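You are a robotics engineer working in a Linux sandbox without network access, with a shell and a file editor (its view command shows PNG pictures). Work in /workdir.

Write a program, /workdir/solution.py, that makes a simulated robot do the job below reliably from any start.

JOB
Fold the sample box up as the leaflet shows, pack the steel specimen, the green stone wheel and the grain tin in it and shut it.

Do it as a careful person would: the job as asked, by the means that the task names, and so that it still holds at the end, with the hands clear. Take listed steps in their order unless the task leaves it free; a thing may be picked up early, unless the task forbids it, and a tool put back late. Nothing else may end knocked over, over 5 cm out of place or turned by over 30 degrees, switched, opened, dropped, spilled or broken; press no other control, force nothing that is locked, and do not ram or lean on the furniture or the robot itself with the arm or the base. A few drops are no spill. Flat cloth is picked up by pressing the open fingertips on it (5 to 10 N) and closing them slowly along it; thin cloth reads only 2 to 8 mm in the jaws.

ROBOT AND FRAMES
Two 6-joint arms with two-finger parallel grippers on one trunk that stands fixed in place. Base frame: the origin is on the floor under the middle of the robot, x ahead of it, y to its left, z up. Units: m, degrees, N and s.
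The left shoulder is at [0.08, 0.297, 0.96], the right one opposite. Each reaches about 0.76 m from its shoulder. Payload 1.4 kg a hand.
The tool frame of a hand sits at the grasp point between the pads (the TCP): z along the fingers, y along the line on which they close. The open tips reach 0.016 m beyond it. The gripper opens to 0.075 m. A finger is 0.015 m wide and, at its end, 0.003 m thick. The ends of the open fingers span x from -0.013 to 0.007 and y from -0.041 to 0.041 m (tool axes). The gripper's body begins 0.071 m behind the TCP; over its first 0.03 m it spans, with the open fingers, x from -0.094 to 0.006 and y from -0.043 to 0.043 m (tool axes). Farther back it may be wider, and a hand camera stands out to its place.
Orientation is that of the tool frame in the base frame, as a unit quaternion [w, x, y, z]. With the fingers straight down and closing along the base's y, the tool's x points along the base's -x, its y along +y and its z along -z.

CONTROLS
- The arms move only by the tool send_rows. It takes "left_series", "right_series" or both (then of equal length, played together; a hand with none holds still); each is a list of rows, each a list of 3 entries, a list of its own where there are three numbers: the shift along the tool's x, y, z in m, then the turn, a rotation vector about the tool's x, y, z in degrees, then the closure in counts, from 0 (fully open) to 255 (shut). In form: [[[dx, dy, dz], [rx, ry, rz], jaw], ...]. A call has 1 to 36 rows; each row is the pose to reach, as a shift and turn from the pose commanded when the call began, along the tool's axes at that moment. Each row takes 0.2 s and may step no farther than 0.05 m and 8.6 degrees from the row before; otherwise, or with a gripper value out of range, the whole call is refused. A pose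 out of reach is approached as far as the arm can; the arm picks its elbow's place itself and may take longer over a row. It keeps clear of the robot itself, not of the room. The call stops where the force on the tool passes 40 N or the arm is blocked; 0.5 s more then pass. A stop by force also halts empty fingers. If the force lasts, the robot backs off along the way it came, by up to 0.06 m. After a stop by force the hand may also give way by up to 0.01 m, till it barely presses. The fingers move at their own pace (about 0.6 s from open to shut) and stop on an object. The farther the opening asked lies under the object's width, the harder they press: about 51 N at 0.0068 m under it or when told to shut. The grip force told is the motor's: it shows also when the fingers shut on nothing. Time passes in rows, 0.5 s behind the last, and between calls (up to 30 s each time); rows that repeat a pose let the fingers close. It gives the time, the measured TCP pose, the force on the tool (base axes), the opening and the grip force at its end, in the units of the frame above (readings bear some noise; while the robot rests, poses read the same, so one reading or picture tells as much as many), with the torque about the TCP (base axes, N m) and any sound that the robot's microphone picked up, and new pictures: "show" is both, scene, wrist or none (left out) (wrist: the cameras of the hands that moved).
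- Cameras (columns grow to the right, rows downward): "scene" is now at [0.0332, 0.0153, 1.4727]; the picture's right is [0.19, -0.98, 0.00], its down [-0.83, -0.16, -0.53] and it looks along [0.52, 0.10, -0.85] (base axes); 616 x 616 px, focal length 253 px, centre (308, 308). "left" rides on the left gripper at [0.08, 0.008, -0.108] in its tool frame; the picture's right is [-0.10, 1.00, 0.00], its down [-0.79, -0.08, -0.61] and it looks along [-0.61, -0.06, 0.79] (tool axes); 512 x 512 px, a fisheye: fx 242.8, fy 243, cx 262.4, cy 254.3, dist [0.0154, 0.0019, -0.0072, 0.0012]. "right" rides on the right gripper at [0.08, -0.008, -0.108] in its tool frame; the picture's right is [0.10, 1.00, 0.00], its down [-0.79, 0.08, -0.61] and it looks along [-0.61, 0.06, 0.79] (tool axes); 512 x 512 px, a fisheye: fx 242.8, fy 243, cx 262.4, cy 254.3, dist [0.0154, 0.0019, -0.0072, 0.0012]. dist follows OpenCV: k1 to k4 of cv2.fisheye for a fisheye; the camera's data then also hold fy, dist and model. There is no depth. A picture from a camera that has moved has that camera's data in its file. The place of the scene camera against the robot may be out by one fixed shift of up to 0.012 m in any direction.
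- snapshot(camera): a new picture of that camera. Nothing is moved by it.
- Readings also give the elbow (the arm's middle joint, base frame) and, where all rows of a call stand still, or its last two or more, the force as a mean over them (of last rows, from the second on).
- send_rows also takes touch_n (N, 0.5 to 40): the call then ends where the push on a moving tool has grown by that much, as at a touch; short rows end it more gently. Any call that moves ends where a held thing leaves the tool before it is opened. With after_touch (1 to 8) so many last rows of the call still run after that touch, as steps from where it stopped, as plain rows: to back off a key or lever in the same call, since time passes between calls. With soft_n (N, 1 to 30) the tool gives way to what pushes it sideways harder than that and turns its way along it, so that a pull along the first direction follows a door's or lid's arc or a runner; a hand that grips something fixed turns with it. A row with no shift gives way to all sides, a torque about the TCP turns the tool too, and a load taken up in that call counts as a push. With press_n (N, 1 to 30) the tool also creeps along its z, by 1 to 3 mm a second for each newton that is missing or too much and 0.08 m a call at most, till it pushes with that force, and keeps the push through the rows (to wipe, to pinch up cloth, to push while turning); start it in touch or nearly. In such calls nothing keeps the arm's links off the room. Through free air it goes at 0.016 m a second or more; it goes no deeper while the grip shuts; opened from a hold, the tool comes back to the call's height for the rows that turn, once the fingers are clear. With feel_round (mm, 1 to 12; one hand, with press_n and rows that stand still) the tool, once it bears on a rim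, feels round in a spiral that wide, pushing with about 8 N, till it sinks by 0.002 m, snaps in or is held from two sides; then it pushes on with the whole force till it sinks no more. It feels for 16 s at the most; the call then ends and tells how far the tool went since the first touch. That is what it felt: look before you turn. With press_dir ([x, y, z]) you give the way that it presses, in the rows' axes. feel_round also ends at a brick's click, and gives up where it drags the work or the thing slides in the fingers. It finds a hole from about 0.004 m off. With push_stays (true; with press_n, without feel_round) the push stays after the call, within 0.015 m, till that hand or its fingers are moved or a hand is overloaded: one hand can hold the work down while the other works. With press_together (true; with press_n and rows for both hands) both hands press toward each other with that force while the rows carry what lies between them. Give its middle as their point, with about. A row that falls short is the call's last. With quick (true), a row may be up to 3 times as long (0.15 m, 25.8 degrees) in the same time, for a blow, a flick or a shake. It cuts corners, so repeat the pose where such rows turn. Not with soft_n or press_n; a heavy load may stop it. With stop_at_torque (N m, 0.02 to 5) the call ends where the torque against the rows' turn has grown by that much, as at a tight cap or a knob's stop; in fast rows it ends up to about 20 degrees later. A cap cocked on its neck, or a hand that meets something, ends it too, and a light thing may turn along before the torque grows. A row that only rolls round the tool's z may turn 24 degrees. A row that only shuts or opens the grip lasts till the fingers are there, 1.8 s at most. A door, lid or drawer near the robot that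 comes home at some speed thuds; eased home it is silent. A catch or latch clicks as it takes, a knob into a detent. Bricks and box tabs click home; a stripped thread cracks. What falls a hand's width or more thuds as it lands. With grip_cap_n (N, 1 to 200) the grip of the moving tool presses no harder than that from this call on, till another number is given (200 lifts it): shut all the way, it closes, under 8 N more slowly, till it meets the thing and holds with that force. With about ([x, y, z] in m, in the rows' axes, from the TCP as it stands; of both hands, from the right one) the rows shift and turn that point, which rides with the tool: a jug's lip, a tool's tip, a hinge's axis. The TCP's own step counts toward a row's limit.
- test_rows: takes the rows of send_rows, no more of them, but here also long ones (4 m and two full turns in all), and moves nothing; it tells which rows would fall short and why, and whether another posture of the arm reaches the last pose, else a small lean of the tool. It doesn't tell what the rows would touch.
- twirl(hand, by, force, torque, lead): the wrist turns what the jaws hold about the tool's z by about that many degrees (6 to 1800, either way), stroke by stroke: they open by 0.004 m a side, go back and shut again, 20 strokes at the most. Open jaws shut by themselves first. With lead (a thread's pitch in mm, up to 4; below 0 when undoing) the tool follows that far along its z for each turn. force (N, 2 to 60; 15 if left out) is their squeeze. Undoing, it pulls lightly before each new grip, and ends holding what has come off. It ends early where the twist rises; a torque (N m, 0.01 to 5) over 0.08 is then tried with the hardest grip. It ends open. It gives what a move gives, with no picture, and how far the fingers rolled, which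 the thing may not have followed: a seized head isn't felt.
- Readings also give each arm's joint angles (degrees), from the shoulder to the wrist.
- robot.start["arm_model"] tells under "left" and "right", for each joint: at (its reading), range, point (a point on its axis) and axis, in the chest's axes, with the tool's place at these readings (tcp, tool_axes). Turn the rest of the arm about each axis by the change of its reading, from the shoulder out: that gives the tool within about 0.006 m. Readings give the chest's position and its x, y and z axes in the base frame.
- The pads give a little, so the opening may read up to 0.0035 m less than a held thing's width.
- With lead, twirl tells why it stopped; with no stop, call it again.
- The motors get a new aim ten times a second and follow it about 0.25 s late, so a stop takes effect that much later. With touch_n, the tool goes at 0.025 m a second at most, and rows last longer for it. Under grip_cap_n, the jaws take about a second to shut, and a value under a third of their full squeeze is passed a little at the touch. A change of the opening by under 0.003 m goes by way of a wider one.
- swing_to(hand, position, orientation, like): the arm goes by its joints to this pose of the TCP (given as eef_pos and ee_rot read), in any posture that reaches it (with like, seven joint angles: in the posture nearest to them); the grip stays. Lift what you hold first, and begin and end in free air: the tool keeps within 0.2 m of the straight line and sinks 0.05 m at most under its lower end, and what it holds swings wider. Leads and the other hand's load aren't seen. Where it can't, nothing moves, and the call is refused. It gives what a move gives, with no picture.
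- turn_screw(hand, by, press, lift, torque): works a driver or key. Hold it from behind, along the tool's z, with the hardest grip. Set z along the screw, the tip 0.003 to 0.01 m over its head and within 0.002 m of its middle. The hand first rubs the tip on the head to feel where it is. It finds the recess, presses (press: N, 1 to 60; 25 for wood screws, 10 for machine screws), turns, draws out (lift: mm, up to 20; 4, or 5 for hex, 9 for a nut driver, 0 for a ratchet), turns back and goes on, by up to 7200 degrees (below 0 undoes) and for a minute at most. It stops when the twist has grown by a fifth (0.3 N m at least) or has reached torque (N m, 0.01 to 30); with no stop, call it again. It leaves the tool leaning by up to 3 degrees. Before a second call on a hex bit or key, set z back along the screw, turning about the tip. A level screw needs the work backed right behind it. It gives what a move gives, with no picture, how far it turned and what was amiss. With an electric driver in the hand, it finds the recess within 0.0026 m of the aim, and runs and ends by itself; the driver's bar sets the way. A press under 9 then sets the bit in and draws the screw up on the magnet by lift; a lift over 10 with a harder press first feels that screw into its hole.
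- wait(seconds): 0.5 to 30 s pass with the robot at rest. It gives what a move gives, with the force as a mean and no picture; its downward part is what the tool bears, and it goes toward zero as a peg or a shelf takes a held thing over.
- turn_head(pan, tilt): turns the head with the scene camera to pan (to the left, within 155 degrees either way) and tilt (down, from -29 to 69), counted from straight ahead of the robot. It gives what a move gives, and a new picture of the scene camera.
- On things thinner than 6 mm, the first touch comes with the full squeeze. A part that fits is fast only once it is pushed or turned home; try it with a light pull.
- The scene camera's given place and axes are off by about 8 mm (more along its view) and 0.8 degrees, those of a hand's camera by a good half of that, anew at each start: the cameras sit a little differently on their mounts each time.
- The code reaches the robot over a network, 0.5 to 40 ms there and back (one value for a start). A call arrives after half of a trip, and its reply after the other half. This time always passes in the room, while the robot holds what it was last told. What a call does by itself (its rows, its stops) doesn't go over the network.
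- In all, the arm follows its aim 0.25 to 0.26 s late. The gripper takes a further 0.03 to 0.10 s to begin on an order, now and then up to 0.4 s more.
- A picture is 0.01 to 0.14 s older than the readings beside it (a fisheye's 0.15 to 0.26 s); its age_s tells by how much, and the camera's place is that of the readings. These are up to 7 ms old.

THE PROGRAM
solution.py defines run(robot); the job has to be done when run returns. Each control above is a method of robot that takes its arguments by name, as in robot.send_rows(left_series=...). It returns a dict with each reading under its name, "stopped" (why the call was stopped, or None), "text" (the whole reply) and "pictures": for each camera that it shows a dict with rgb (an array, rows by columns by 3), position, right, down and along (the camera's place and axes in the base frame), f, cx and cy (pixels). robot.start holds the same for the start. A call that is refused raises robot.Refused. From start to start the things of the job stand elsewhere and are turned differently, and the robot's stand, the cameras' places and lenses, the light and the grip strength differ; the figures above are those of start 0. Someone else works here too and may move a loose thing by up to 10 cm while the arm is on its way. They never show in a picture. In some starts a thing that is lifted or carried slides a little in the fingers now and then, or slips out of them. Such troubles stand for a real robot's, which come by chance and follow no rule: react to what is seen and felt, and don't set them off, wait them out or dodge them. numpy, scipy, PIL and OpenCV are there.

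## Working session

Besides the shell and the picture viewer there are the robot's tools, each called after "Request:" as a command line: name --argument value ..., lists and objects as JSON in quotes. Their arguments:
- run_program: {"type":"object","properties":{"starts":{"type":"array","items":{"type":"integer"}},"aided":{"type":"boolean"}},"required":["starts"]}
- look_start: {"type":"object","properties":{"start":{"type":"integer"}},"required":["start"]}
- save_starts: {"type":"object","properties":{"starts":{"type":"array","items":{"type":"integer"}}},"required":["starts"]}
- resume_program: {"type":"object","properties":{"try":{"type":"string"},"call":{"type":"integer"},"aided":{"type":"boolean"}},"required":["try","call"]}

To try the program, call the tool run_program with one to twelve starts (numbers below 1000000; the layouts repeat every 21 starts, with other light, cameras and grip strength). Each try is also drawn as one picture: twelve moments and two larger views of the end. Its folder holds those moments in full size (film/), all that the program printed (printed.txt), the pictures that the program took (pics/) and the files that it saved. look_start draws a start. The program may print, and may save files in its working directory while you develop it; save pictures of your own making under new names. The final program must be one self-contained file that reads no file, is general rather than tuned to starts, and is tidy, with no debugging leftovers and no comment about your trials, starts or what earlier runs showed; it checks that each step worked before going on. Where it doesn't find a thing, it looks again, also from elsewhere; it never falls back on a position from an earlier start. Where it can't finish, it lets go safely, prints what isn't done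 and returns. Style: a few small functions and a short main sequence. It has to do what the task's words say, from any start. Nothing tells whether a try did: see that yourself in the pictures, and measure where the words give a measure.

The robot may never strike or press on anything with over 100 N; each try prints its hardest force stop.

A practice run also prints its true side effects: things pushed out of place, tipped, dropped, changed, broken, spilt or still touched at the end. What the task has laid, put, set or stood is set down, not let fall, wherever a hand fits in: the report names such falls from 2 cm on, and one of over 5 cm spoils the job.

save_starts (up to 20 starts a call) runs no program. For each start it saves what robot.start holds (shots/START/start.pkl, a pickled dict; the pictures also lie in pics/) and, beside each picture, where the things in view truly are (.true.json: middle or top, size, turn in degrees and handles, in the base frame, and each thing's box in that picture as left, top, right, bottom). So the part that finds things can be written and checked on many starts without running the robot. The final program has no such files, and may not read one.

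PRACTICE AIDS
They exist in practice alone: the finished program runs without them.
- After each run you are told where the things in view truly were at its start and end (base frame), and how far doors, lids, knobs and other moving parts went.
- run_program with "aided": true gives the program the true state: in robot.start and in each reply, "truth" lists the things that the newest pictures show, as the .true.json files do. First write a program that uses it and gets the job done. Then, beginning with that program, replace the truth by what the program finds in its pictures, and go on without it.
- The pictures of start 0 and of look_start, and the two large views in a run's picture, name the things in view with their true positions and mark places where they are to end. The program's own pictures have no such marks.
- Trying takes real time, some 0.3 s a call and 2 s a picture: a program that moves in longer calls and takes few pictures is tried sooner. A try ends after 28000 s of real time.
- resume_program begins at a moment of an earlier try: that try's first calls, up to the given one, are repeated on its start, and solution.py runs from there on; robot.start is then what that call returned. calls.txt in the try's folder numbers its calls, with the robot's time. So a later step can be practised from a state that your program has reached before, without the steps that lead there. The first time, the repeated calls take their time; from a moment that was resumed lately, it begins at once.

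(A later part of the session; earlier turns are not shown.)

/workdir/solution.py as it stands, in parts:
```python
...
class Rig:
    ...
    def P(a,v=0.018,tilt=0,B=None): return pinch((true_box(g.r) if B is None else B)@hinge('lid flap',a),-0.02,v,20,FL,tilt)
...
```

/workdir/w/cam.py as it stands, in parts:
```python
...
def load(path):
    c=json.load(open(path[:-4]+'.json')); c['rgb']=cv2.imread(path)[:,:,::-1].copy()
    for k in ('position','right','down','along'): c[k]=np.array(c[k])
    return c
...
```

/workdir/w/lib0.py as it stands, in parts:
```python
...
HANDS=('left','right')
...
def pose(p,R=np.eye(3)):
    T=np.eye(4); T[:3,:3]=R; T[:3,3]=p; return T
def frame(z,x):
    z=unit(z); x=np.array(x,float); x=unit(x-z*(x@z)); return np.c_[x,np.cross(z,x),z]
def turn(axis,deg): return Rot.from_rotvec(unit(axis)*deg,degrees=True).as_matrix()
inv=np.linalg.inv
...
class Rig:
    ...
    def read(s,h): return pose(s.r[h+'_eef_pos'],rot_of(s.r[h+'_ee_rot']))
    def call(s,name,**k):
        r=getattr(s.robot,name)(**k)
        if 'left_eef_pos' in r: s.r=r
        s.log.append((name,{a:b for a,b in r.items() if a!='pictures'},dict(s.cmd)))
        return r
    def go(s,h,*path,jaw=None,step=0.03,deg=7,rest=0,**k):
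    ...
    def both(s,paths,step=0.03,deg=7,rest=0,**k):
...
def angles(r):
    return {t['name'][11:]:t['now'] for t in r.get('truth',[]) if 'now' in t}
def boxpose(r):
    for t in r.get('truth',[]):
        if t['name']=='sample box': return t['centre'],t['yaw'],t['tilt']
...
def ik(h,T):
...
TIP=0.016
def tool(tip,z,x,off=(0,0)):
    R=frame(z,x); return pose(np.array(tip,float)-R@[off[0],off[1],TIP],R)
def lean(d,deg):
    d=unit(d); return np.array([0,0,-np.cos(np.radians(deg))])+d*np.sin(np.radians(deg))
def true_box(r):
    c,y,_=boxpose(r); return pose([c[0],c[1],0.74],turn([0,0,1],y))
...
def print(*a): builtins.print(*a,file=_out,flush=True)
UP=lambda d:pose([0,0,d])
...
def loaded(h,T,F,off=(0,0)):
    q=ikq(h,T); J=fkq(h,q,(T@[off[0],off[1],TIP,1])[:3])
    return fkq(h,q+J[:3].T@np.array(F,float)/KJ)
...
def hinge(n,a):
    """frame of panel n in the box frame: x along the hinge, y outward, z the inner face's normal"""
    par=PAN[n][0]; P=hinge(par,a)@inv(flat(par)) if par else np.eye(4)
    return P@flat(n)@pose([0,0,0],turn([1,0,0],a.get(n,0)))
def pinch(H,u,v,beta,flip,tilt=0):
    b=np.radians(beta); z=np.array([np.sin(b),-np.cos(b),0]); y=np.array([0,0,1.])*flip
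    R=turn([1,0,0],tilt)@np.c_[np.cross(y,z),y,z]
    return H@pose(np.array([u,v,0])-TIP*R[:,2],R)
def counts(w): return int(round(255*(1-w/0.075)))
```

View /workdir/w/a.png

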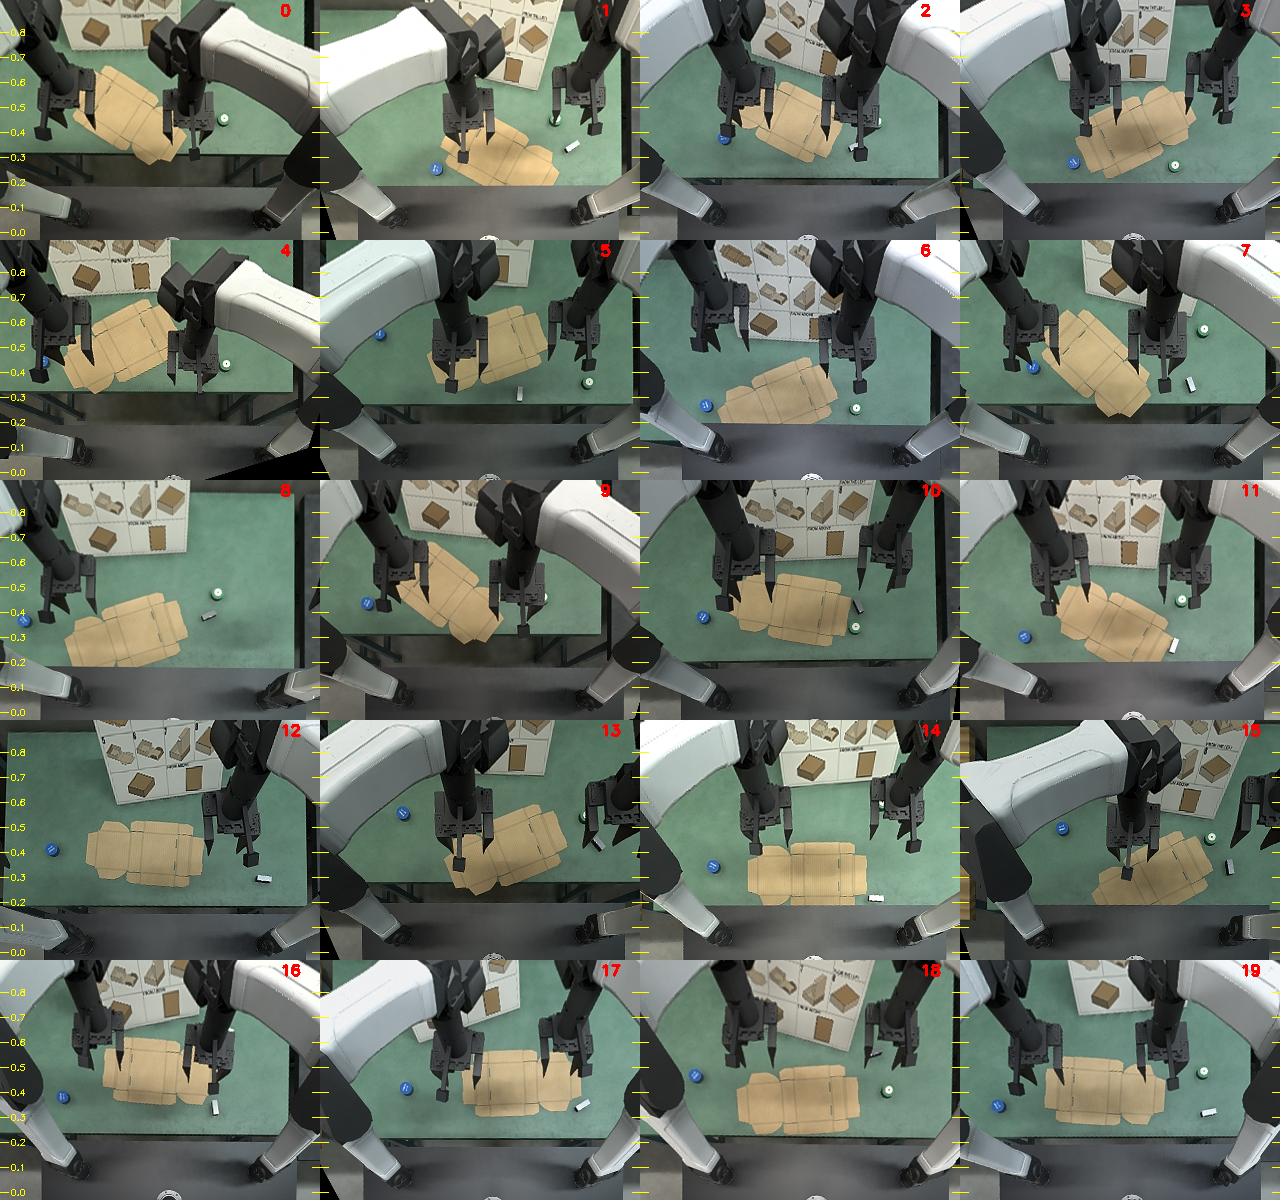

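```bash
cd /workdir; cat > w/e8.py <<'E'
def run(robot):
    g=Rig(robot); B=true_box(g.r); RB=B[:3,:3]
    def st(h,tag,off,*names):
        a=angles(g.r); Bn=true_box(g.r); f=lambda T:(((inv(Bn)@T)@[off[0],off[1],TIP,1])[:3]*1000).round(1)
        e=''
        if all(n in a for n in names): e=((hinge('lid flap',a)@[0,0.0396,0,1])[1:3]*1000).round(1)
        print(f'{tag:6s}',f(g.read(h))[1:],'edge',e,'F',g.r[h+'_ft_force'][1:],[a.get(n) for n in names],g.r['stopped'] or '')
    H=B@tool([-0.03,0.03,0.003],lean([0.6,1,0],35),[-1,-0.5,0])
    g.go('right',UP(0.08)@H,UP(0.02)@H,jaw=255)
    HL=lambda f:loaded('right',H,RB@[0,f,-9])
    g.go('right',H,HL(0),step=0.02,show='scene'); st('right','hold',(0,0),'x')
    h='left'; N=('lid flap','lid','back wall')
    y0=0.0715; L=0.2195
    for al,n in ((15,3),(30,3),(0,3),(15,6)):
        print('== tilt',al,'N',n)
        R=frame(lean([0,-1,0],al),[-1,0,0]); s=np.sign(-R[1,1]); off=(0,-s*0.0375)
        def W(x,z,fx=0,fz=0): return loaded(h,true_box(g.r)@tool([-0.03,x,z],R[:,2],R[:,0],off=off),RB@[0,-fx,fz],off)
        def E(th,n,t):
            c,s=np.cos(np.radians(th)),np.sin(np.radians(th)); return W(y0+L*c,0.001+L*s,n*c+t*s,-n*s+t*c)
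        g.go(h,W(0.31,0.06),jaw=0,**({'show':'both'} if al==15 and n==3 else {}))
        g.go(h,W(0.305,0.02),W(0.302,0.001,0,-2),W(0.29,0.001,1,-1.5),step=0.01)
        g.both({h:[E(0,n,-1)],'right':[HL(n/2)]},step=0.02); st(h,'push',off,*N)
        for t in (1,2,3.5,5,7,9,11,14,17,20,24,28,32,37,42):
            g.go(h,E(t,n,0.3)); st(h,f'{t}',off,*N)
            a=angles(g.r)
            if t>3 and abs(a['lid'])+abs(a['back wall'])+abs(a.get('lid flap',0))<2: break
        g.both({h:[E(t,-8,0)],'right':[HL(0)]}); st(h,'off',off,*N)
        if angles(g.r)['back wall']>3: break
    g.call('wait',seconds=3); st(h,'wait',off,*N)
    pickle.dump(g.log,open('log.pkl','wb'))
E
cat w/lib0.py w/e8.py > solution.py; python3 w/mock.py 12 | tail -5
```

```text
mock time 24.49999999999999 calls 22
```

Request:
run_program --starts '[12]' --aided true

```text
start 12: the program ran to its end; ended at 44 s after 36 calls; force stops 0; side effects: sample box is still touched; picture: runs/016_start12/film.png
truly, at the start (base frame, m): sample box middle [0.43, 0.06, 0.741], turned -4.0 degrees; steel specimen middle [0.324, -0.35, 0.75], turned -97.0 degrees; sample box inside top [0.43, 0.062, 0.743], turned -4.0 degrees; green stone wheel middle [0.525, -0.265, 0.749], turned 171.0 degrees; grain tin middle [0.44, 0.485, 0.749], turned 126.0 degrees; sample box left front ear middle [0.317, -0.029, 0.741], turned to -0.0 degrees (shut 90.0, open 0.0); sample box inner wall middle [0.418, -0.089, 0.741], turned to 0.0 degrees (shut 90.0, open 0.0); sample box wall top middle [0.42, -0.063, 0.741], turned to -0.0 degrees (shut 90.0, open 0.0); sample box front wall middle [0.422, -0.035, 0.741], turned to -0.0 degrees (shut 90.0, open 0.0); sample box left side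 middle [0.324, 0.068, 0.741], turned to -0.0 degrees (shut 90.0, open 0.0); sample box right front ear middle [0.528, -0.045, 0.741], turned to -0.0 degrees (shut 90.0, open 0.0); sample box left lid wing middle [0.349, 0.256, 0.741], turned to 0.0 degrees (shut 90.0, open 0.0); sample box lid flap middle [0.45, 0.332, 0.741], turned to 0.0 degrees (shut 90.0, open 0.0); sample box left back ear middle [0.331, 0.163, 0.741], turned to 0.0 degrees (shut 90.0, open 0.0); sample box right side middle [0.535, 0.052, 0.741], turned to -0.0 degrees (shut 90.0, open 0.0); sample box lid middle [0.443, 0.246, 0.741], turned to 0.0 degrees (shut 90.0, open 0.0)
truly, at the end (base frame, m): sample box middle [0.43, 0.06, 0.741], turned -4.0 degrees; steel specimen middle [0.324, -0.35, 0.75], turned -97.0 degrees; sample box inside top [0.43, 0.062, 0.743], turned -4.0 degrees; grain tin middle [0.44, 0.485, 0.749], turned 126.0 degrees; sample box lid flap middle [0.45, 0.332, 0.742], turned to 0.4 degrees (shut 90.0, open 0.0); sample box left side middle [0.324, 0.068, 0.742], turned to 0.1 degrees (shut 90.0, open 0.0); sample box back wall middle [0.437, 0.156, 0.741], turned to 0.0 degrees (shut 90.0, open 0.0); sample box left back ear middle [0.331, 0.163, 0.742], turned to 0.1 degrees (shut 90.0, open 0.0); sample box front wall middle [0.423, -0.035, 0.742], turned to -0.0 degrees (shut 90.0, open 0.0); sample box lid middle [0.443, 0.246, 0.742], turned to 0.0 degrees (shut 90.0, open 0.0); sample box left front ear middle [0.317, -0.029, 0.742], turned to -0.0 degrees (shut 90.0, open 0.0); sample box left lid wing middle [0.349, 0.256, 0.742], turned to 0.1 degrees (shut 90.0, open 0.0); sample box right side middle [0.535, 0.053, 0.742], turned to 0.0 degrees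 (shut 90.0, open 0.0); sample box wall top middle [0.421, -0.062, 0.742], turned to -0.0 degrees (shut 90.0, open 0.0); sample box right back ear middle [0.542, 0.148, 0.742], turned to 0.0 degrees (shut 90.0, open 0.0); sample box right lid wing middle [0.538, 0.242, 0.742], turned to 0.0 degrees (shut 90.0, open 0.0)
truly, parts that move: sample box left front ear turns from 90 (shut) to 0 (open) degrees: -0 at the start, -0 to -0 on the way, -0 at the end; sample box inner wall turns from 90 (shut) to 0 (open) degrees: 0 at the start, 0 to 0 on the way, -0 at the end; sample box wall top turns from 90 (shut) to 0 (open) degrees: -0 at the start, -0 to -0 on the way, -0 at the end; sample box front wall turns from 90 (shut) to 0 (open) degrees: -0 at the start, -0 to -0 on the way, -0 at the end; sample box left side turns from 90 (shut) to 0 (open) degrees: -0 at the start, -0 to 0.1 on the way, 0.1 at the end; sample box right front ear turns from 90 (shut) to 0 (open) degrees: -0 at the start, -0 to -0 on the way, -0 at the end; sample box left lid wing turns from 90 (shut) to 0 (open) degrees: 0 at the start, 0 to 0.1 on the way, 0.1 at the end; sample box lid flap turns from 90 (shut) to 0 (open) degrees: 0 at the start, -0.1 to 0.4 on the way, 0.4 at the end
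```

```bash
cd /workdir; d=$(ls -d runs/* | tail -1); echo $d; cat $d/out.txt
```

```text
runs/016_start12
hold   [25.5  3.8] edge  F [-2.4, 11.1] [None] 
== tilt 15 N 3
push   [289.7   0.8] edge [292.    1.5] F [2.3, 0.2] [-0.0, -0.0, 0.0] 
1      [289.6   1.8] edge [292.    2.2] F [1.4, -0.8] [-0.0, 0.1, 0.1] 
2      [289.9   5.7] edge [292.    5.9] F [2.2, -0.7] [0.0, 0.7, 0.6] 
3.5    [289.8  11.3] edge [291.8   9.9] F [1.2, -0.5] [0.0, 1.4, 1.1] 
5      [277.5  17.3] edge [292.    1.6] F [0.0, 0.0] [0.0, -0.1, 0.1] 
off    [333.4  22.3] edge [292.    1.6] F [0.3, -0.2] [0.0, -0.1, 0.1] 
== tilt 30 N 3
push   [289.6   2.9] edge [292.    1.6] F [4.7, 0.6] [-0.0, -0.1, 0.1] 
1      [289.7   3. ] edge [292.    1.6] F [2.7, 0.2] [-0.0, -0.1, 0.1] 
2      [281.6   8.3] edge [292.    1.6] F [0.1, -0.5] [-0.0, -0.1, 0.1] 
3.5    [277.4  13.7] edge [292.    1.9] F [1.0, -0.7] [-0.0, -0.0, 0.1] 
off    [333.2   8. ] edge [292.    1.9] F [-1.4, -0.2] [-0.0, -0.0, 0.1] 
== tilt 0 N 3
push   [286.3   1.8] edge [292.    1.4] F [2.2, 2.2] [-0.1, -0.0, 0.0] 
1      [284.5   2.3] edge [292.    1.4] F [0.5, 0.7] [-0.1, -0.0, 0.0] 
2      [278.6   4. ] edge [292.    1.4] F [0.5, -0.4] [-0.1, -0.0, 0.0] 
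3.5    [277.4   9.6] edge [292.    1.4] F [0.4, -1.6] [-0.1, -0.0, 0.0] 
off    [329.4  21.6] edge [292.    1.4] F [-0.5, 0.5] [-0.1, -0.0, 0.0] 
== tilt 15 N 6
push   [288.6   0.8] edge [292.    1.4] F [5.1, 1.2] [-0.1, -0.0, 0.0] 
1      [288.6   1.3] edge [292.    1.8] F [5.7, -0.8] [-0.1, -0.0, 0.1] 
2      [288.7   5.2] edge [292.    5.8] F [5.4, -0.5] [-0.1, 0.7, 0.6] 
3.5    [288.5  10.3] edge [291.8  10.6] F [5.1, -0.9] [-0.1, 1.5, 1.2] 
5      [288.3  16.1] edge [291.5  16.3] F [5.7, 0.0] [-0.1, 2.5, 1.9] 
7      [287.7  23.5] edge [290.8  24.1] F [5.0, -0.5] [-0.1, 3.7, 3.0] 
9      [287.  31.] edge [289.9  30.6] F [5.0, -1.5] [0.3, 4.9, 3.7] 
11     [257.8  38.7] edge [292.    1.8] F [0.6, 0.5] [0.4, 0.0, 0.0] 
off    [328.1  45.4] edge [292.    1.8] F [-0.4, -0.1] [0.4, 0.0, 0.0] 
wait   [327.9  45.2] edge [292.    1.8] F [-0.4, 0.2] [0.4, 0.0, 0.0] 
```

```bash
cd /workdir; cat > w/e9.py <<'E'
def run(robot):
    g=Rig(robot); B=true_box(g.r); RB=B[:3,:3]
    N=('lid flap','lid','back wall','front wall','wall top','inner wall')
    def edge():
        a=angles(g.r); P=pose([0,-0.0715,0.0015],turn([1,0,0],a['front wall']+a['wall top']+a['inner wall']))@pose([0,0.0715,-0.0015])
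        return (P@hinge('lid flap',a)@[0,0.0396,0,1])[1:3]
    def st(h,tag,off):
        a=angles(g.r); f=lambda T:(((inv(B)@T)@[off[0],off[1],TIP,1])[:3]*1000).round(1)
        e=(edge()*1000).round(1) if all(n in a for n in N) else ''
        print(f'{tag:6s}',f(g.read(h))[1:],'edge',e,'F',g.r[h+'_ft_force'][1:],[a.get(n) for n in N],boxpose(g.r)[0][1:],g.r['stopped'] or '')
    H=B@tool([-0.03,-0.088,0.003],lean([0.6,1,0],35),[-1,-0.5,0])
    g.go('right',UP(0.08)@H,UP(0.02)@H,jaw=255)
    HL=lambda f:loaded('right',H,RB@[0,f,-12])
    g.go('right',H,HL(0),step=0.02,show='scene'); st('right','hold',(0,0))
    h='left'; y0=0.03; L=0.261; n=7
    R=frame(lean([0,-1,0],15),[-1,0,0]); s=np.sign(-R[1,1]); off=(0,-s*0.0375)
    def W(x,z,fx=0,fz=0,t=0):
        Q=turn([1,0,0],t)@R; return loaded(h,B@tool([-0.03,x,z],Q[:,2],Q[:,0],off=off),RB@[0,-fx,fz],off)
    def E(th,n,t):
        c,s=np.cos(np.radians(th)),np.sin(np.radians(th)); return W(y0+L*c,0.001+L*s,n*c+t*s,-n*s+t*c,-th*0.3)
    g.go(h,W(0.31,0.06),jaw=0,show='both')
    g.go(h,W(0.305,0.02),W(0.302,0.001,0,-2),W(0.29,0.001,1,-1.5),step=0.01)
    g.both({h:[E(0,n,-1)],'right':[HL(n/2)]},step=0.02); st(h,'push',off)
    for t in (2,5,8,11,14,17,20,24,28,32,36,40):
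        g.go(h,E(t,n,0.5),step=0.015); st(h,f'{t}',off)
        if t>3 and edge()[1]<0.01: break
    g.both({h:[E(t,-8,0)],'right':[HL(0)]}); st(h,'off',off)
    g.call('wait',seconds=3); st(h,'wait',off)
    g.go('right',H,UP(0.08)@H,show='scene'); st(h,'free',off)
    g.call('wait',seconds=3); st(h,'wait',off)
    pickle.dump(g.log,open('log.pkl','wb'))
E
cat w/lib0.py w/e9.py > solution.py; python3 w/mock.py 12 | tail -5
```

```text
mock time 27.69999999999999 calls 21
```

Request:
run_program --starts '[12]' --aided true

```text
start 12: the program ran to its end; ended at 23 s after 13 calls; force stops 0; side effects: none; picture: runs/017_start12/film.png
truly, at the start (base frame, m): sample box middle [0.43, 0.06, 0.741], turned -4.0 degrees; steel specimen middle [0.324, -0.35, 0.75], turned -97.0 degrees; sample box inside top [0.43, 0.062, 0.743], turned -4.0 degrees; green stone wheel middle [0.525, -0.265, 0.749], turned 171.0 degrees; grain tin middle [0.44, 0.485, 0.749], turned 126.0 degrees; sample box left front ear middle [0.317, -0.029, 0.741], turned to -0.0 degrees (shut 90.0, open 0.0); sample box inner wall middle [0.418, -0.089, 0.741], turned to 0.0 degrees (shut 90.0, open 0.0); sample box wall top middle [0.42, -0.063, 0.741], turned to -0.0 degrees (shut 90.0, open 0.0); sample box front wall middle [0.422, -0.035, 0.741], turned to -0.0 degrees (shut 90.0, open 0.0); sample box left side middle [0.324, 0.068, 0.741], turned to -0.0 degrees (shut 90.0, open 0.0); sample box right front ear middle [0.528, -0.045, 0.741], turned to -0.0 degrees (shut 90.0, open 0.0); sample box left lid wing middle [0.349, 0.256, 0.741], turned to 0.0 degrees (shut 90.0, open 0.0); sample box lid flap middle [0.45, 0.332, 0.741], turned to 0.0 degrees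 (shut 90.0, open 0.0); sample box left back ear middle [0.331, 0.163, 0.741], turned to 0.0 degrees (shut 90.0, open 0.0); sample box right side middle [0.535, 0.052, 0.741], turned to -0.0 degrees (shut 90.0, open 0.0); sample box lid middle [0.443, 0.246, 0.741], turned to 0.0 degrees (shut 90.0, open 0.0)
truly, at the end (base frame, m): sample box middle [0.43, 0.061, 0.742], turned -4.0 degrees; steel specimen middle [0.324, -0.35, 0.75], turned -97.0 degrees; sample box inside top [0.43, 0.062, 0.743], turned -4.0 degrees; green stone wheel middle [0.525, -0.265, 0.749], turned 171.0 degrees; grain tin middle [0.44, 0.485, 0.749], turned 126.0 degrees; sample box lid flap middle [0.45, 0.332, 0.742], turned to 1.2 degrees (shut 90.0, open 0.0); sample box front wall middle [0.423, -0.035, 0.741], turned to 0.0 degrees (shut 90.0, open 0.0); sample box wall top middle [0.421, -0.062, 0.742], turned to 0.2 degrees (shut 90.0, open 0.0); sample box inner wall middle [0.419, -0.089, 0.742], turned to 0.0 degrees (shut 90.0, open 0.0); sample box left front ear middle [0.317, -0.029, 0.742], turned to 0.2 degrees (shut 90.0, open 0.0); sample box lid middle [0.443, 0.246, 0.741], turned to 0.1 degrees (shut 90.0, open 0.0); sample box left lid wing middle [0.349, 0.256, 0.741], turned to 0.0 degrees (shut 90.0, open 0.0); sample box left side middle [0.324, 0.068, 0.742], turned to 0.0 degrees (shut 90.0, open 0.0); sample box right front ear middle [0.528, -0.044, 0.742], turned to 0.2 degrees (shut 90.0, open 0.0); sample box right lid wing middle [0.538, 0.242, 0.741], turned to -0.0 degrees (shut 90.0, open 0.0); sample box right side middle [0.535, 0.053, 0.742], turned to -0.0 degrees (shut 90.0, open 0.0)
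truly, parts that move: sample box left front ear turns from 90 (shut) to 0 (open) degrees: -0 at the start, -0 to 0.2 on the way, 0.2 at the end; sample box inner wall turns from 90 (shut) to 0 (open) degrees: 0 at the start, 0 to 0 on the way, 0 at the end; sample box wall top turns from 90 (shut) to 0 (open) degrees: -0 at the start, -0 to 0.2 on the way, 0.2 at the end; sample box front wall turns from 90 (shut) to 0 (open) degrees: -0 at the start, -0 to -0 on the way, 0 at the end; sample box left side turns from 90 (shut) to 0 (open) degrees: -0 at the start, -0 to -0 on the way, 0 at the end; sample box right front ear turns from 90 (shut) to 0 (open) degrees: -0 at the start, -0 to 0.2 on the way, 0.2 at the end; sample box left lid wing turns from 90 (shut) to 0 (open) degrees: 0 at the start, 0 to 0 on the way, 0 at the end; sample box lid flap turns from 90 (shut) to 0 (open) degrees: 0 at the start, 0 to 1.2 on the way, 1.2 at the end
```

```bash
cd /workdir; d=$(ls -d runs/* | tail -1); echo $d; cat $d/out.txt
```

```text
runs/017_start12
hold   [-93.2   2.6] edge  F [-1.0, 13.1] [None, 0.0, -0.0, -0.0, 0.1, -0.0] [0.06, 0.742] 
push   [288.2   0.8] edge [292.    2.1] F [6.9, 0.1] [-0.0, 0.0, -0.0, -0.0, 0.1, 0.0] [0.06, 0.742] 
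2      [288.2   6.8] edge [291.9   7.2] F [6.1, -0.7] [-0.0, 0.9, 0.6, 0.0, 0.1, 0.0] [0.06, 0.742] 
5      [287.7  21. ] edge [291.1  21.1] F [5.8, -0.3] [-0.0, 3.5, 2.2, 0.0, 0.1, -0.0] [0.06, 0.742] 
8      [285.5  34.7] edge  F [6.6, 0.1] [0.5, 6.1, None, -0.0, 0.1, -0.0] [0.06, 0.741] 
11     [264.4  50. ] edge [292.    2.9] F [0.0, 0.4] [1.2, 0.1, -0.1, 0.0, 0.1, -0.0] [0.06, 0.742] 
off    [327.3  52.3] edge  F [-0.1, 0.5] [1.2, 0.1, None, 0.0, 0.1, -0.0] [0.06, 0.742] 
wait   [327.3  52.5] edge  F [-1.1, 0.3] [1.2, 0.1, None, 0.0, 0.2, 0.0] [0.06, 0.742] 
free   [327.3  52.5] edge  F [0.2, -0.9] [1.2, 0.1, None, 0.0, 0.2, 0.0] [0.061, 0.742] 
wait   [327.5  52.6] edge  F [-0.7, -0.4] [1.2, 0.1, None, 0.0, 0.2, 0.0] [0.061, 0.742] 
```

```bash
cd /workdir; cat > w/e10.py <<'E'
def run(robot):
    g=Rig(robot); B=true_box(g.r); RB=B[:3,:3]
    N=('front wall','wall top','inner wall'); A={}
    def ang(): A.update(angles(g.r)); return A
    def edge(): return (hinge('inner wall',ang())@[0,0.0446,0,1])[1:3]
    def st(h,tag,off):
        a=ang(); f=lambda T:(((inv(true_box(g.r))@T)@[off[0],off[1],TIP,1])[:3]*1000).round(1)
        print(f'{tag:6s}',f(g.read(h)),'edge',(edge()*1000).round(1),'F',g.r[h+'_ft_force'][1:],[a.get(n) for n in N],boxpose(g.r),g.r[h+'_width'],g.r['stopped'] or '')
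    g.go('right',pose([0.35,-0.25,0.95],g.cmd['right'][:3,:3]))
    H=B@tool([-0.02,0.03,0.003],lean([0.8,-1,0],35),[-1,0.6,0])
    g.go('left',UP(0.08)@H,UP(0.02)@H,jaw=255)
    HL=lambda f:loaded('left',H,RB@[0,-f,-9])
    g.go('left',H,HL(0),step=0.02,show='scene'); st('left','hold',(0,0))
    h='right'; y0=-0.080; L=0.091
    R=frame(lean([0,1,0],15),[-1,0,0]); s=np.sign(R[1,1]); off=(0,-s*0.0375)
    def W(x,z,fx=0,fz=0,al=15):
        Q=frame(lean([0,1,0],al),[-1,0,0]); return loaded(h,B@tool([0,x,z],Q[:,2],Q[:,0],off=off),RB@[0,fx,fz],off)
    def E(th,n,t,al=15):
        c,s=np.cos(np.radians(th)),np.sin(np.radians(th)); return W(y0-L*c,0.001+L*s,n*c+t*s,-n*s+t*c,al)
    g.go(h,W(-0.19,0.06),jaw=0,show='both')
    g.go(h,W(-0.185,0.02),W(-0.183,0.001,0,-2),W(-0.171,0.001,1,-1.5),step=0.01)
    g.both({h:[E(0,6,-1)],'left':[HL(3)]},step=0.02); st(h,'push',off)
    g.go(h,E(5,6,1),E(11,6,1.5),step=0.015); st(h,'flick',off)
    g.both({h:[W(-0.185,0.018)],'left':[HL(1)]},step=0.03); st(h,'off',off)
    g.go(h,W(-0.185,0.012,al=30),W(-0.183,0.001,0,-2,30),step=0.01); st(h,'down',off)
    for n in (1,2.5,4):
        g.go(h,W(-0.171,0.001,n,-2,30),step=0.01); st(h,f'under{n}',off)
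    g.call('wait',seconds=2); st(h,'wait',off)
    for al in (38,46,54):
        g.go(h,W(-0.165,0.002,3,-1,al),step=0.01); st(h,f'al{al}',off)
    g.go(h,W(-0.145,0.004,1,0,54),step=0.01,show='both'); st(h,'in',off)
    if edge()[1]<0.008: return
    def P(a,v=0.018,tilt=0): return pinch(B@hinge('inner wall',a),0,v,0,FL,tilt)
    FL=max((1,-1),key=lambda f:ik(h,pinch(B@hinge('inner wall',{'inner wall':40}),0,0.018,0,f))[0])
    B=true_box(g.r)
    g.go(h,P({'wall top':18,'inner wall':18}),jaw=255,step=0.01,rest=2); st(h,'pinch',(0,0))
    g.go('left',H,UP(0.08)@H,show='scene'); st(h,'free',(0,0))
    t0=36
    for th in (40,70,100,130):
        g.go(h,*[UP(-0.004)@P({'wall top':t/2,'inner wall':t/2}) for t in np.linspace(t0,th,5)[1:]],jaw=255); st(h,f'rot{th}',(0,0)); t0=th
        g.go(h,g.cmd[h],jaw=counts(0.05),rest=2,show='both'); st(h,'open',(0,0))
        g.call('wait',seconds=2); st(h,'wait',(0,0))
        g.go(h,g.cmd[h],jaw=255,rest=3)
    g.go(h,g.cmd[h],jaw=counts(0.05),rest=2)
    g.go(h,P({'wall top':60,'inner wall':60},0.08),show='both'); st(h,'out',(0,0))
    g.call('wait',seconds=10); st(h,'wait',(0,0))
    pickle.dump(g.log,open('log.pkl','wb'))
E
cat w/lib0.py w/e10.py > solution.py; python3 w/mock.py 12 | tail -8
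```

```text
call 33 clearance [-0.023 21.    14.     0.   ]
call 35 right margin (np.float64(-67.61200771498031), 0, array([ 41.2,  89.9,  13.8, 107.1, -26.9,  52.8]))
call 35 clearance [-0.023 21.    14.     0.   ]
call 36 right margin (np.float64(-67.61200771498042), 0, array([ 41.2,  89.9,  13.8, 107.1, -26.9,  52.8]))
call 36 clearance [-0.023 21.    14.     0.   ]
call 37 right margin (np.float64(-65.75525149710668), 0, array([ 41.3,  87.1,  13.8, 107. , -24.8,  51.6]))
call 37 clearance [-0.011 21.    14.     0.   ]
mock time 63.8 calls 38
```

```bash
cd /workdir; python3 - <<'E'
s=open('w/e10.py').read()
s=s.replace("return pinch(B@hinge('inner wall',a),0,v,0,FL,tilt)","return pinch(B@hinge('inner wall',a),-0.02,v,-32,FL,tilt)")
s=s.replace("g.go('left',H,UP(0.08)@H,show='scene')","g.go('left',H,UP(0.08)@H,pose([0.35,0.35,0.9],H[:3,:3]),show='scene')")
s=s.replace("    g.go(h,P({'wall top':18,'inner wall':18}),jaw=255,step=0.01,rest=2)","    g.go(h,P({'wall top':18,'inner wall':18})@pose([0,-FL*0.03,0]),step=0.01); g.go(h,P({'wall top':18,'inner wall':18}),jaw=255,step=0.01,rest=2)")
open('w/e10.py','w').write(s)
E
cat w/lib0.py w/e10.py > solution.py; python3 w/mock.py 12 | cut -c1-130| tail -12; python3 - <<'E'
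import sys; sys.path.insert(0,'/workdir/w')
from lib0 import *
import builtins
B=pose([0.43,0.06,0.74],turn([0,0,1],-4))
for b in (-45,-32,-20,0,20,32):
  for f in (1,-1):
    builtins.print(b,f,[int(ik('right',pinch(B@hinge('inner wall',{'wall top':t/2,'inner wall':t/2}),-0.02,0.018,b,f))[0]) for t in (36,70,100,130)], (pinch(B@hinge('inner wall',{'wall top':18,'inner wall':18}),-0.02,0.018,b,f))[:3,1])
E
```

```text
mock time 67.29999999999998 calls 39
-45 1 [10, 41, 50, 30] [0.041  0.5864 0.809 ]
-45 -1 [-3, -15, -21, -19] [-0.041  -0.5864 -0.809 ]
-32 1 [31, 51, 59, 22] [0.041  0.5864 0.809 ]
-32 -1 [-4, -16, -17, -10] [-0.041  -0.5864 -0.809 ]
-20 1 [47, 63, 48, -23] [0.041  0.5864 0.809 ]
-20 -1 [-11, -20, -16, -6] [-0.041  -0.5864 -0.809 ]
0 1 [36, 50, 16, -81] [0.041  0.5864 0.809 ]
0 -1 [-34, -29, -18, -24] [-0.041  -0.5864 -0.809 ]
20 1 [23, 9, -58, -127] [0.041  0.5864 0.809 ]
20 -1 [-57, -41, -23, -79] [-0.041  -0.5864 -0.809 ]
32 1 [-40, -50, -93, -150] [0.041  0.5864 0.809 ]
32 -1 [-40, -49, -35, -109] [-0.041  -0.5864 -0.809 ]
```

```bash
cd /workdir; sed -i 's/pose(\[0,-FL\*0.03,0\])/pose([0,FL*0.034,0])/' w/e10.py; cat w/lib0.py w/e10.py > solution.py; python3 w/mock.py 12 | cut -c1-130| tail -12
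```

```text
mock time 67.1 calls 39
```

Request:
run_program --starts '[12]' --aided true

```text
start 12: the program ran to its end; ended at 74 s after 39 calls; force stops 0; side effects: none; picture: runs/018_start12/film.png
truly, at the start (base frame, m): sample box middle [0.43, 0.06, 0.741], turned -4.0 degrees; steel specimen middle [0.324, -0.35, 0.75], turned -97.0 degrees; sample box inside top [0.43, 0.062, 0.743], turned -4.0 degrees; green stone wheel middle [0.525, -0.265, 0.749], turned 171.0 degrees; grain tin middle [0.44, 0.485, 0.749], turned 126.0 degrees; sample box left front ear middle [0.317, -0.029, 0.741], turned to -0.0 degrees (shut 90.0, open 0.0); sample box inner wall middle [0.418, -0.089, 0.741], turned to 0.0 degrees (shut 90.0, open 0.0); sample box wall top middle [0.42, -0.063, 0.741], turned to -0.0 degrees (shut 90.0, open 0.0); sample box front wall middle [0.422, -0.035, 0.741], turned to -0.0 degrees (shut 90.0, open 0.0); sample box left side middle [0.324, 0.068, 0.741], turned to -0.0 degrees (shut 90.0, open 0.0); sample box right front ear middle [0.528, -0.045, 0.741], turned to -0.0 degrees (shut 90.0, open 0.0); sample box left lid wing middle [0.349, 0.256, 0.741], turned to 0.0 degrees (shut 90.0, open 0.0); sample box lid flap middle [0.45, 0.332, 0.741], turned to 0.0 degrees (shut 90.0, open 0.0); sample box left back ear middle [0.331, 0.163, 0.741], turned to 0.0 degrees (shut 90.0, open 0.0); sample box right side middle [0.535, 0.052, 0.741], turned to -0.0 degrees (shut 90.0, open 0.0); sample box lid middle [0.443, 0.246, 0.741], turned to 0.0 degrees (shut 90.0, open 0.0)
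truly, at the end (base frame, m): sample box middle [0.422, 0.154, 0.742], turned 3.0 degrees; steel specimen middle [0.324, -0.35, 0.75], turned -97.0 degrees; sample box inside top [0.422, 0.155, 0.743], turned 3.0 degrees; green stone wheel middle [0.525, -0.265, 0.749], turned 171.0 degrees; grain tin middle [0.44, 0.485, 0.749], turned 126.0 degrees; sample box inner wall middle [0.429, 0.005, 0.748], turned to 17.3 degrees (shut 90.0, open 0.0); sample box wall top middle [0.428, 0.031, 0.742], turned to -1.4 degrees (shut 90.0, open 0.0); sample box front wall middle [0.427, 0.058, 0.742], turned to -0.8 degrees (shut 90.0, open 0.0); sample box right front ear middle [0.532, 0.061, 0.743], turned to 0.9 degrees (shut 90.0, open 0.0); sample box left front ear middle [0.321, 0.051, 0.743], turned to 1.0 degrees (shut 90.0, open 0.0); sample box left lid wing middle [0.318, 0.338, 0.742], turned to 0.4 degrees (shut 90.0, open 0.0); sample box lid middle [0.413, 0.34, 0.741], turned to 0.1 degrees (shut 90.0, open 0.0); sample box lid flap middle [0.409, 0.426, 0.742], turned to 0.0 degrees (shut 90.0, open 0.0); sample box left back ear middle [0.312, 0.244, 0.742], turned to 1.0 degrees (shut 90.0, open 0.0); sample box back wall middle [0.417, 0.249, 0.742], turned to 0.2 degrees (shut 90.0, open 0.0); sample box right side middle [0.528, 0.159, 0.742], turned to 0.0 degrees (shut 90.0, open 0.0)
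truly, parts that move: sample box left front ear turns from 90 (shut) to 0 (open) degrees: -0 at the start, -0 to 1.3 on the way, 1 at the end; sample box inner wall turns from 90 (shut) to 0 (open) degrees: 0 at the start, 0 to 54.6 on the way, 17.3 at the end; sample box wall top turns from 90 (shut) to 0 (open) degrees: -0 at the start, -2.3 to 14.6 on the way, -1.4 at the end; sample box front wall turns from 90 (shut) to 0 (open) degrees: -0 at the start, -0.9 to 7.7 on the way, -0.8 at the end; sample box left side turns from 90 (shut) to 0 (open) degrees: -0 at the start, -0 to 2 on the way, 1.1 at the end; sample box right front ear turns from 90 (shut) to 0 (open) degrees: -0 at the start, -0 to 1.1 on the way, 0.9 at the end; sample box left lid wing turns from 90 (shut) to 0 (open) degrees: 0 at the start, 0 to 0.4 on the way, 0.4 at the end; sample box lid flap turns from 90 (shut) to 0 (open) degrees: 0 at the start, 0 to 0 on the way, 0 at the end
```

```bash
cd /workdir; d=$(ls -d runs/* | tail -1); echo $d; cat $d/out.txt
```

```text
runs/018_start12
hold   [-21.   33.6   4.2] edge [-171.     1.5] F [1.3, 12.8] [-0.0, -0.0, None] ([0.43, 0.06, 0.741], -4.0, 0) 0.0002 
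push   [  -0.  -169.1    2. ] edge [-171.     1.5] F [-6.0, 1.0] [-0.0, -0.0, -0.0] ([0.43, 0.06, 0.741], -4.0, 0) 0.0748 
flick  [   0.9 -145.6   21.8] edge [-170.9    4.9] F [0.6, 0.4] [0.7, 1.2, 1.4] ([0.43, 0.06, 0.741], -4.0, 0) 0.0748 
off    [  -0.2 -183.2   16.5] edge [-170.9    4.9] F [1.3, -0.4] [0.7, 1.2, 1.4] ([0.43, 0.06, 0.741], -4.0, 0) 0.0748 
down   [   0.8 -185.7    1.7] edge [-170.9    4.9] F [-0.4, 3.0] [0.7, 1.2, 1.4] ([0.43, 0.06, 0.741], -4.0, 0) 0.0747 
under1 [   0.5 -178.3    2. ] edge [-170.9    4.9] F [-2.4, 2.1] [0.7, 1.2, 1.4] ([0.43, 0.06, 0.741], -4.0, 0) 0.0748 
under2.5 [   0.1 -170.2    2.4] edge [-170.9    4.6] F [-1.0, 0.8] [0.6, 1.2, 1.3] ([0.43, 0.06, 0.741], -4.0, 0) 0.0748 
under4 [   0.3 -169.6    2.6] edge [-170.9    4.6] F [-3.3, 1.4] [0.6, 1.2, 1.3] ([0.43, 0.06, 0.741], -4.0, 0) 0.0748 
wait   [   0.2 -169.7    2.3] edge [-170.9    4.6] F [-3.2, 2.8] [0.6, 1.2, 1.3] ([0.43, 0.06, 0.741], -4.0, 0) 0.0748 
al38   [   0.7 -167.9    2.8] edge [-170.8    7.1] F [-2.3, 0.6] [2.0, 1.2, 1.3] ([0.43, 0.06, 0.741], -4.0, 0) 0.0748 
al46   [   0.8 -167.6    3. ] edge [-170.8    7.2] F [-2.9, 0.6] [2.1, 1.2, 1.3] ([0.43, 0.06, 0.741], -4.0, 0) 0.0748 
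al54   [   1.  -167.1    3.6] edge [-170.8    7.2] F [-1.6, -0.3] [2.1, 1.2, 1.3] ([0.43, 0.06, 0.741], -4.0, 0) 0.0748 
in     [   5.3 -157.1    3.3] edge [-170.1   14.2] F [-4.3, 2.2] [4.8, 2.8, 2.4] ([0.43, 0.061, 0.741], -4.0, 0) 0.0748 
pinch  [  20.3 -142.9   18.8] edge [-161.7   34. ] F [-0.6, 2.9] [4.4, 14.6, 17.7] ([0.431, 0.061, 0.741], -3.0, 0) 0.0021 
free   [  20.6 -143.6   20.5] edge [-161.8   33.9] F [-0.7, 2.2] [4.5, 14.2, 17.7] ([0.428, 0.063, 0.743], -2.0, 1) 0.0023 
rot40  [  21.3 -142.4   20.6] edge [-160.7   33.5] F [-0.6, 1.4] [2.4, 14.2, 22.4] ([0.426, 0.065, 0.744], -1.0, 2) 0.0023 
open   [  20.8 -147.9   21.3] edge [-170.4   10.6] F [-1.6, 3.5] [1.7, 0.9, 6.9] ([0.425, 0.073, 0.742], -1.0, 0) 0.0502 
wait   [  20.8 -147.9   21.3] edge [-170.4   10.6] F [-1.5, 3.6] [1.7, 0.9, 6.9] ([0.425, 0.073, 0.742], -1.0, 0) 0.0503 
rot70  [  19.  -145.    36.2] edge [-145.1   43.2] F [-1.0, 3.7] [-0.0, 10.5, 54.6] ([0.424, 0.089, 0.741], 3.0, 0) 0.002 
open   [  10.9 -174.5   22.5] edge [-167.    20.4] F [-0.6, 0.3] [0.5, 0.6, 23.2] ([0.423, 0.106, 0.742], 3.0, 0) 0.05 
wait   [  10.9 -174.5   22.4] edge [-167.    20.4] F [-0.5, 1.3] [0.5, 0.6, 23.2] ([0.423, 0.106, 0.742], 3.0, 0) 0.05 
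rot100 [  10.  -171.3   21.6] edge [-167.3   19.4] F [0.4, 0.8] [0.0, 0.6, 23.0] ([0.423, 0.108, 0.742], 3.0, 0) 0.0001 
open   [   9.3 -198.6   21.5] edge [-168.3   16.6] F [1.3, 0.1] [-0.1, -0.5, 20.6] ([0.422, 0.136, 0.742], 3.0, 0) 0.0496 
wait   [   9.3 -198.6   21.5] edge [-168.3   16.6] F [0.4, 0.1] [-0.1, -0.5, 20.6] ([0.422, 0.136, 0.742], 3.0, 0) 0.0496 
rot130 [  10.7 -189.2   18.1] edge [-168.3   16.6] F [-2.6, 0.2] [-0.1, -0.5, 20.6] ([0.422, 0.136, 0.742], 3.0, 0) 0.0001 
open   [   9.4 -207.2   23.1] edge [-170.1    9.1] F [-0.7, 1.1] [-0.9, -2.3, 14.5] ([0.423, 0.151, 0.742], 3.0, 0) 0.05 
wait   [   9.4 -207.2   23.1] edge [-170.1    9.1] F [-1.5, 0.7] [-0.9, -2.3, 14.5] ([0.423, 0.151, 0.742], 3.0, 0) 0.05 
out    [  13.7 -180.5   71.2] edge [-169.5   12.2] F [1.7, -0.1] [-0.8, -1.4, 17.3] ([0.422, 0.154, 0.742], 3.0, 0) 0.0501 
wait   [  13.8 -180.3   71.8] edge [-169.5   12.2] F [0.4, -0.6] [-0.8, -1.4, 17.3] ([0.422, 0.154, 0.742], 3.0, 0) 0.0501 
```

```bash
cd /workdir; cat runs/018*/calls.txt | head -20 | tr '\n' ';'; cat >> w/lib0.py <<'E'
def resumed(robot,run,n):
    import glob
    g=Rig(robot); log=pickle.load(open(glob.glob(f'/workdir/runs/{run}*/log.pkl')[0],'rb'))
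    L=[l for l in log if l[1].get('t')==robot.start['t']]; g.cmd=dict(L[-1][2])
    g.jaw={h:counts(robot.start[h+'_width']) if robot.start[h+'_width']>0.006 else 255 for h in HANDS}
    return g
E
cat > w/e11.py <<'E'
def run(robot):
    g=resumed(robot,'018',0); B=true_box(g.r); RB=B[:3,:3]; g.jaw['right']=0
    N=('front wall','wall top','inner wall'); A={}
    def ang(): A.update(angles(g.r)); return A
    def st(h,tag,off=(0,0)):
        a=ang(); f=lambda T:(((inv(true_box(g.r))@T)@[off[0],off[1],TIP,1])[:3]*1000).round(1)
        print(f'{tag:6s} t={g.r["t"]:.1f}',f(g.read(h)),'F',g.r[h+'_ft_force'][1:],[a.get(n) for n in N],boxpose(g.r),g.r['stopped'] or '')
    h='right'; y0=-0.0715
    R=frame(lean([0,1,0],15),[-1,0,0]); s=np.sign(R[1,1]); off=(0,-s*0.0375)
    def W(th,r,al,off=(0,0),F=2,side=0):
        c,s=np.cos(np.radians(th)),np.sin(np.radians(th))
        Q=turn([0,1,0],-side)@frame(lean([0,1,0],al),[-1,0,0]); return loaded(h,B@tool([0,y0-r*c,r*s],Q[:,2],Q[:,0],off=off),RB@[0,F*s,F*c],off)
    g.go(h,W(10,0.07,54,off),W(25,0.06,54,off),W(40,0.045,48,off),step=0.015); st(h,'lift',off)
    g.go(h,W(55,0.04,40,off),step=0.015); st(h,'lift',off)
    g.go(h,W(10,0.07,54,off,0),W(5,0.12,54,off,0),step=0.015); st(h,'back',off)
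    g.go(h,W(5,0.12,54,F=0),jaw=255); st(h,'shut')
    for th in (70,90,110,130,150):
        g.go(h,*[W(t,0.038,max(20,min(54,100-t)),F=3 if t>40 else 0,side=15) for t in np.linspace(15,th,8)],step=0.015); st(h,f'to{th}')
        g.go(h,*[W(t,0.038,max(20,min(54,100-t)),F=0,side=15) for t in np.linspace(th,15,8)],W(10,0.1,54,F=0,side=15),step=0.02,show='scene' if th==150 else 'none'); st(h,'back')
    for k in (3,10,20):
        g.call('wait',seconds=k); st(h,'wait')
    pickle.dump(g.log,open('log.pkl','wb'))
E
cat w/lib0.py w/e11.py > solution.py
```

```text
1 1.5 s send_rows;2 5.5 s send_rows;3 6.8 s send_rows;4 8.7 s send_rows;5 11.2 s send_rows;6 12.1 s send_rows;7 13.1 s send_rows;8 14.0 s send_rows;9 15.5 s send_rows;10 16.4 s send_rows;11 17.1 s send_rows;12 17.8 s send_rows;13 20.3 s wait;14 21.2 s send_rows;15 22.1 s send_rows;16 23.1 s send_rows;17 24.0 s send_rows;18 25.5 s send_rows;19 27.2 s send_rows;20 30.5 s send_rows;
```

```bash
cd /workdir; sed -i 's/for th in (70,90,110,130,150)/for th in (70,90,110,135)/; s/th==150/th==135/' w/e11.py; cat w/lib0.py w/e11.py > solution.py
```

```text
(no output)
```

Request:
resume_program --try "018_start12" --call 17 --aided true

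```text
start 12: the program ran to its end; ended at 95 s after 15 calls; force stops 0; side effects: sample box is still touched; picture: runs/019_start12/film.png
truly, at the start (base frame, m): sample box middle [0.43, 0.06, 0.741], turned -4.0 degrees; steel specimen middle [0.324, -0.35, 0.75], turned -97.0 degrees; sample box inside top [0.43, 0.062, 0.743], turned -4.0 degrees; green stone wheel middle [0.525, -0.265, 0.749], turned 171.0 degrees; grain tin middle [0.44, 0.485, 0.749], turned 126.0 degrees; sample box left front ear middle [0.317, -0.029, 0.741], turned to -0.0 degrees (shut 90.0, open 0.0); sample box inner wall middle [0.418, -0.089, 0.741], turned to 0.0 degrees (shut 90.0, open 0.0); sample box wall top middle [0.42, -0.063, 0.741], turned to -0.0 degrees (shut 90.0, open 0.0); sample box front wall middle [0.422, -0.035, 0.741], turned to -0.0 degrees (shut 90.0, open 0.0); sample box left side middle [0.324, 0.068, 0.741], turned to -0.0 degrees (shut 90.0, open 0.0); sample box right front ear middle [0.528, -0.045, 0.741], turned to -0.0 degrees (shut 90.0, open 0.0); sample box left lid wing middle [0.349, 0.256, 0.741], turned to 0.0 degrees (shut 90.0, open 0.0); sample box lid flap middle [0.45, 0.332, 0.741], turned to 0.0 degrees (shut 90.0, open 0.0); sample box left back ear middle [0.331, 0.163, 0.741], turned to 0.0 degrees (shut 90.0, open 0.0); sample box right side middle [0.535, 0.052, 0.741], turned to -0.0 degrees (shut 90.0, open 0.0); sample box lid middle [0.443, 0.246, 0.741], turned to 0.0 degrees (shut 90.0, open 0.0)
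truly, at the end (base frame, m): sample box middle [0.437, 0.069, 0.741], turned 2.0 degrees; steel specimen middle [0.324, -0.35, 0.75], turned -97.0 degrees; sample box inside top [0.437, 0.071, 0.743], turned 2.0 degrees; green stone wheel middle [0.525, -0.265, 0.749], turned 171.0 degrees; grain tin middle [0.44, 0.485, 0.749], turned 126.0 degrees; sample box back wall middle [0.435, 0.165, 0.741], turned to 0.1 degrees (shut 90.0, open 0.0); sample box inner wall middle [0.44, -0.045, 0.807], turned to 1.6 degrees (shut 90.0, open 0.0); sample box left side middle [0.332, 0.066, 0.742], turned to 0.2 degrees (shut 90.0, open 0.0); sample box wall top middle [0.44, -0.032, 0.784], turned to 3.6 degrees (shut 90.0, open 0.0); sample box left back ear middle [0.329, 0.162, 0.742], turned to 0.2 degrees (shut 90.0, open 0.0); sample box front wall middle [0.44, -0.016, 0.761], turned to 54.7 degrees (shut 90.0, open 0.0); sample box left front ear middle [0.334, -0.031, 0.742], turned to -0.0 degrees (shut 90.0, open 0.0); sample box right side middle [0.543, 0.072, 0.742], turned to 0.1 degrees (shut 90.0, open 0.0); sample box right back ear middle [0.54, 0.167, 0.742], turned to 0.3 degrees (shut 90.0, open 0.0); sample box lid middle [0.432, 0.256, 0.742], turned to -0.1 degrees (shut 90.0, open 0.0); sample box right front ear middle [0.545, -0.025, 0.742], turned to 0.0 degrees (shut 90.0, open 0.0)
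truly, parts that move: sample box left front ear turns from 90 (shut) to 0 (open) degrees: -0 at the start, -0 to -0 on the way, -0 at the end; sample box inner wall turns from 90 (shut) to 0 (open) degrees: 0 at the start, 0 to 10.6 on the way, 1.6 at the end; sample box wall top turns from 90 (shut) to 0 (open) degrees: -0 at the start, -0 to 14.2 on the way, 3.6 at the end; sample box front wall turns from 90 (shut) to 0 (open) degrees: -0 at the start, -0 to 112.6 on the way, 54.7 at the end; sample box left side turns from 90 (shut) to 0 (open) degrees: -0 at the start, -0 to 0.2 on the way, 0.2 at the end; sample box right front ear turns from 90 (shut) to 0 (open) degrees: -0 at the start, -0 to -0 on the way, 0 at the end; sample box left lid wing turns from 90 (shut) to 0 (open) degrees: 0 at the start, 0 to 0 on the way, 0 at the end; sample box lid flap turns from 90 (shut) to 0 (open) degrees: 0 at the start, 0 to 0 on the way, 0 at the end
```

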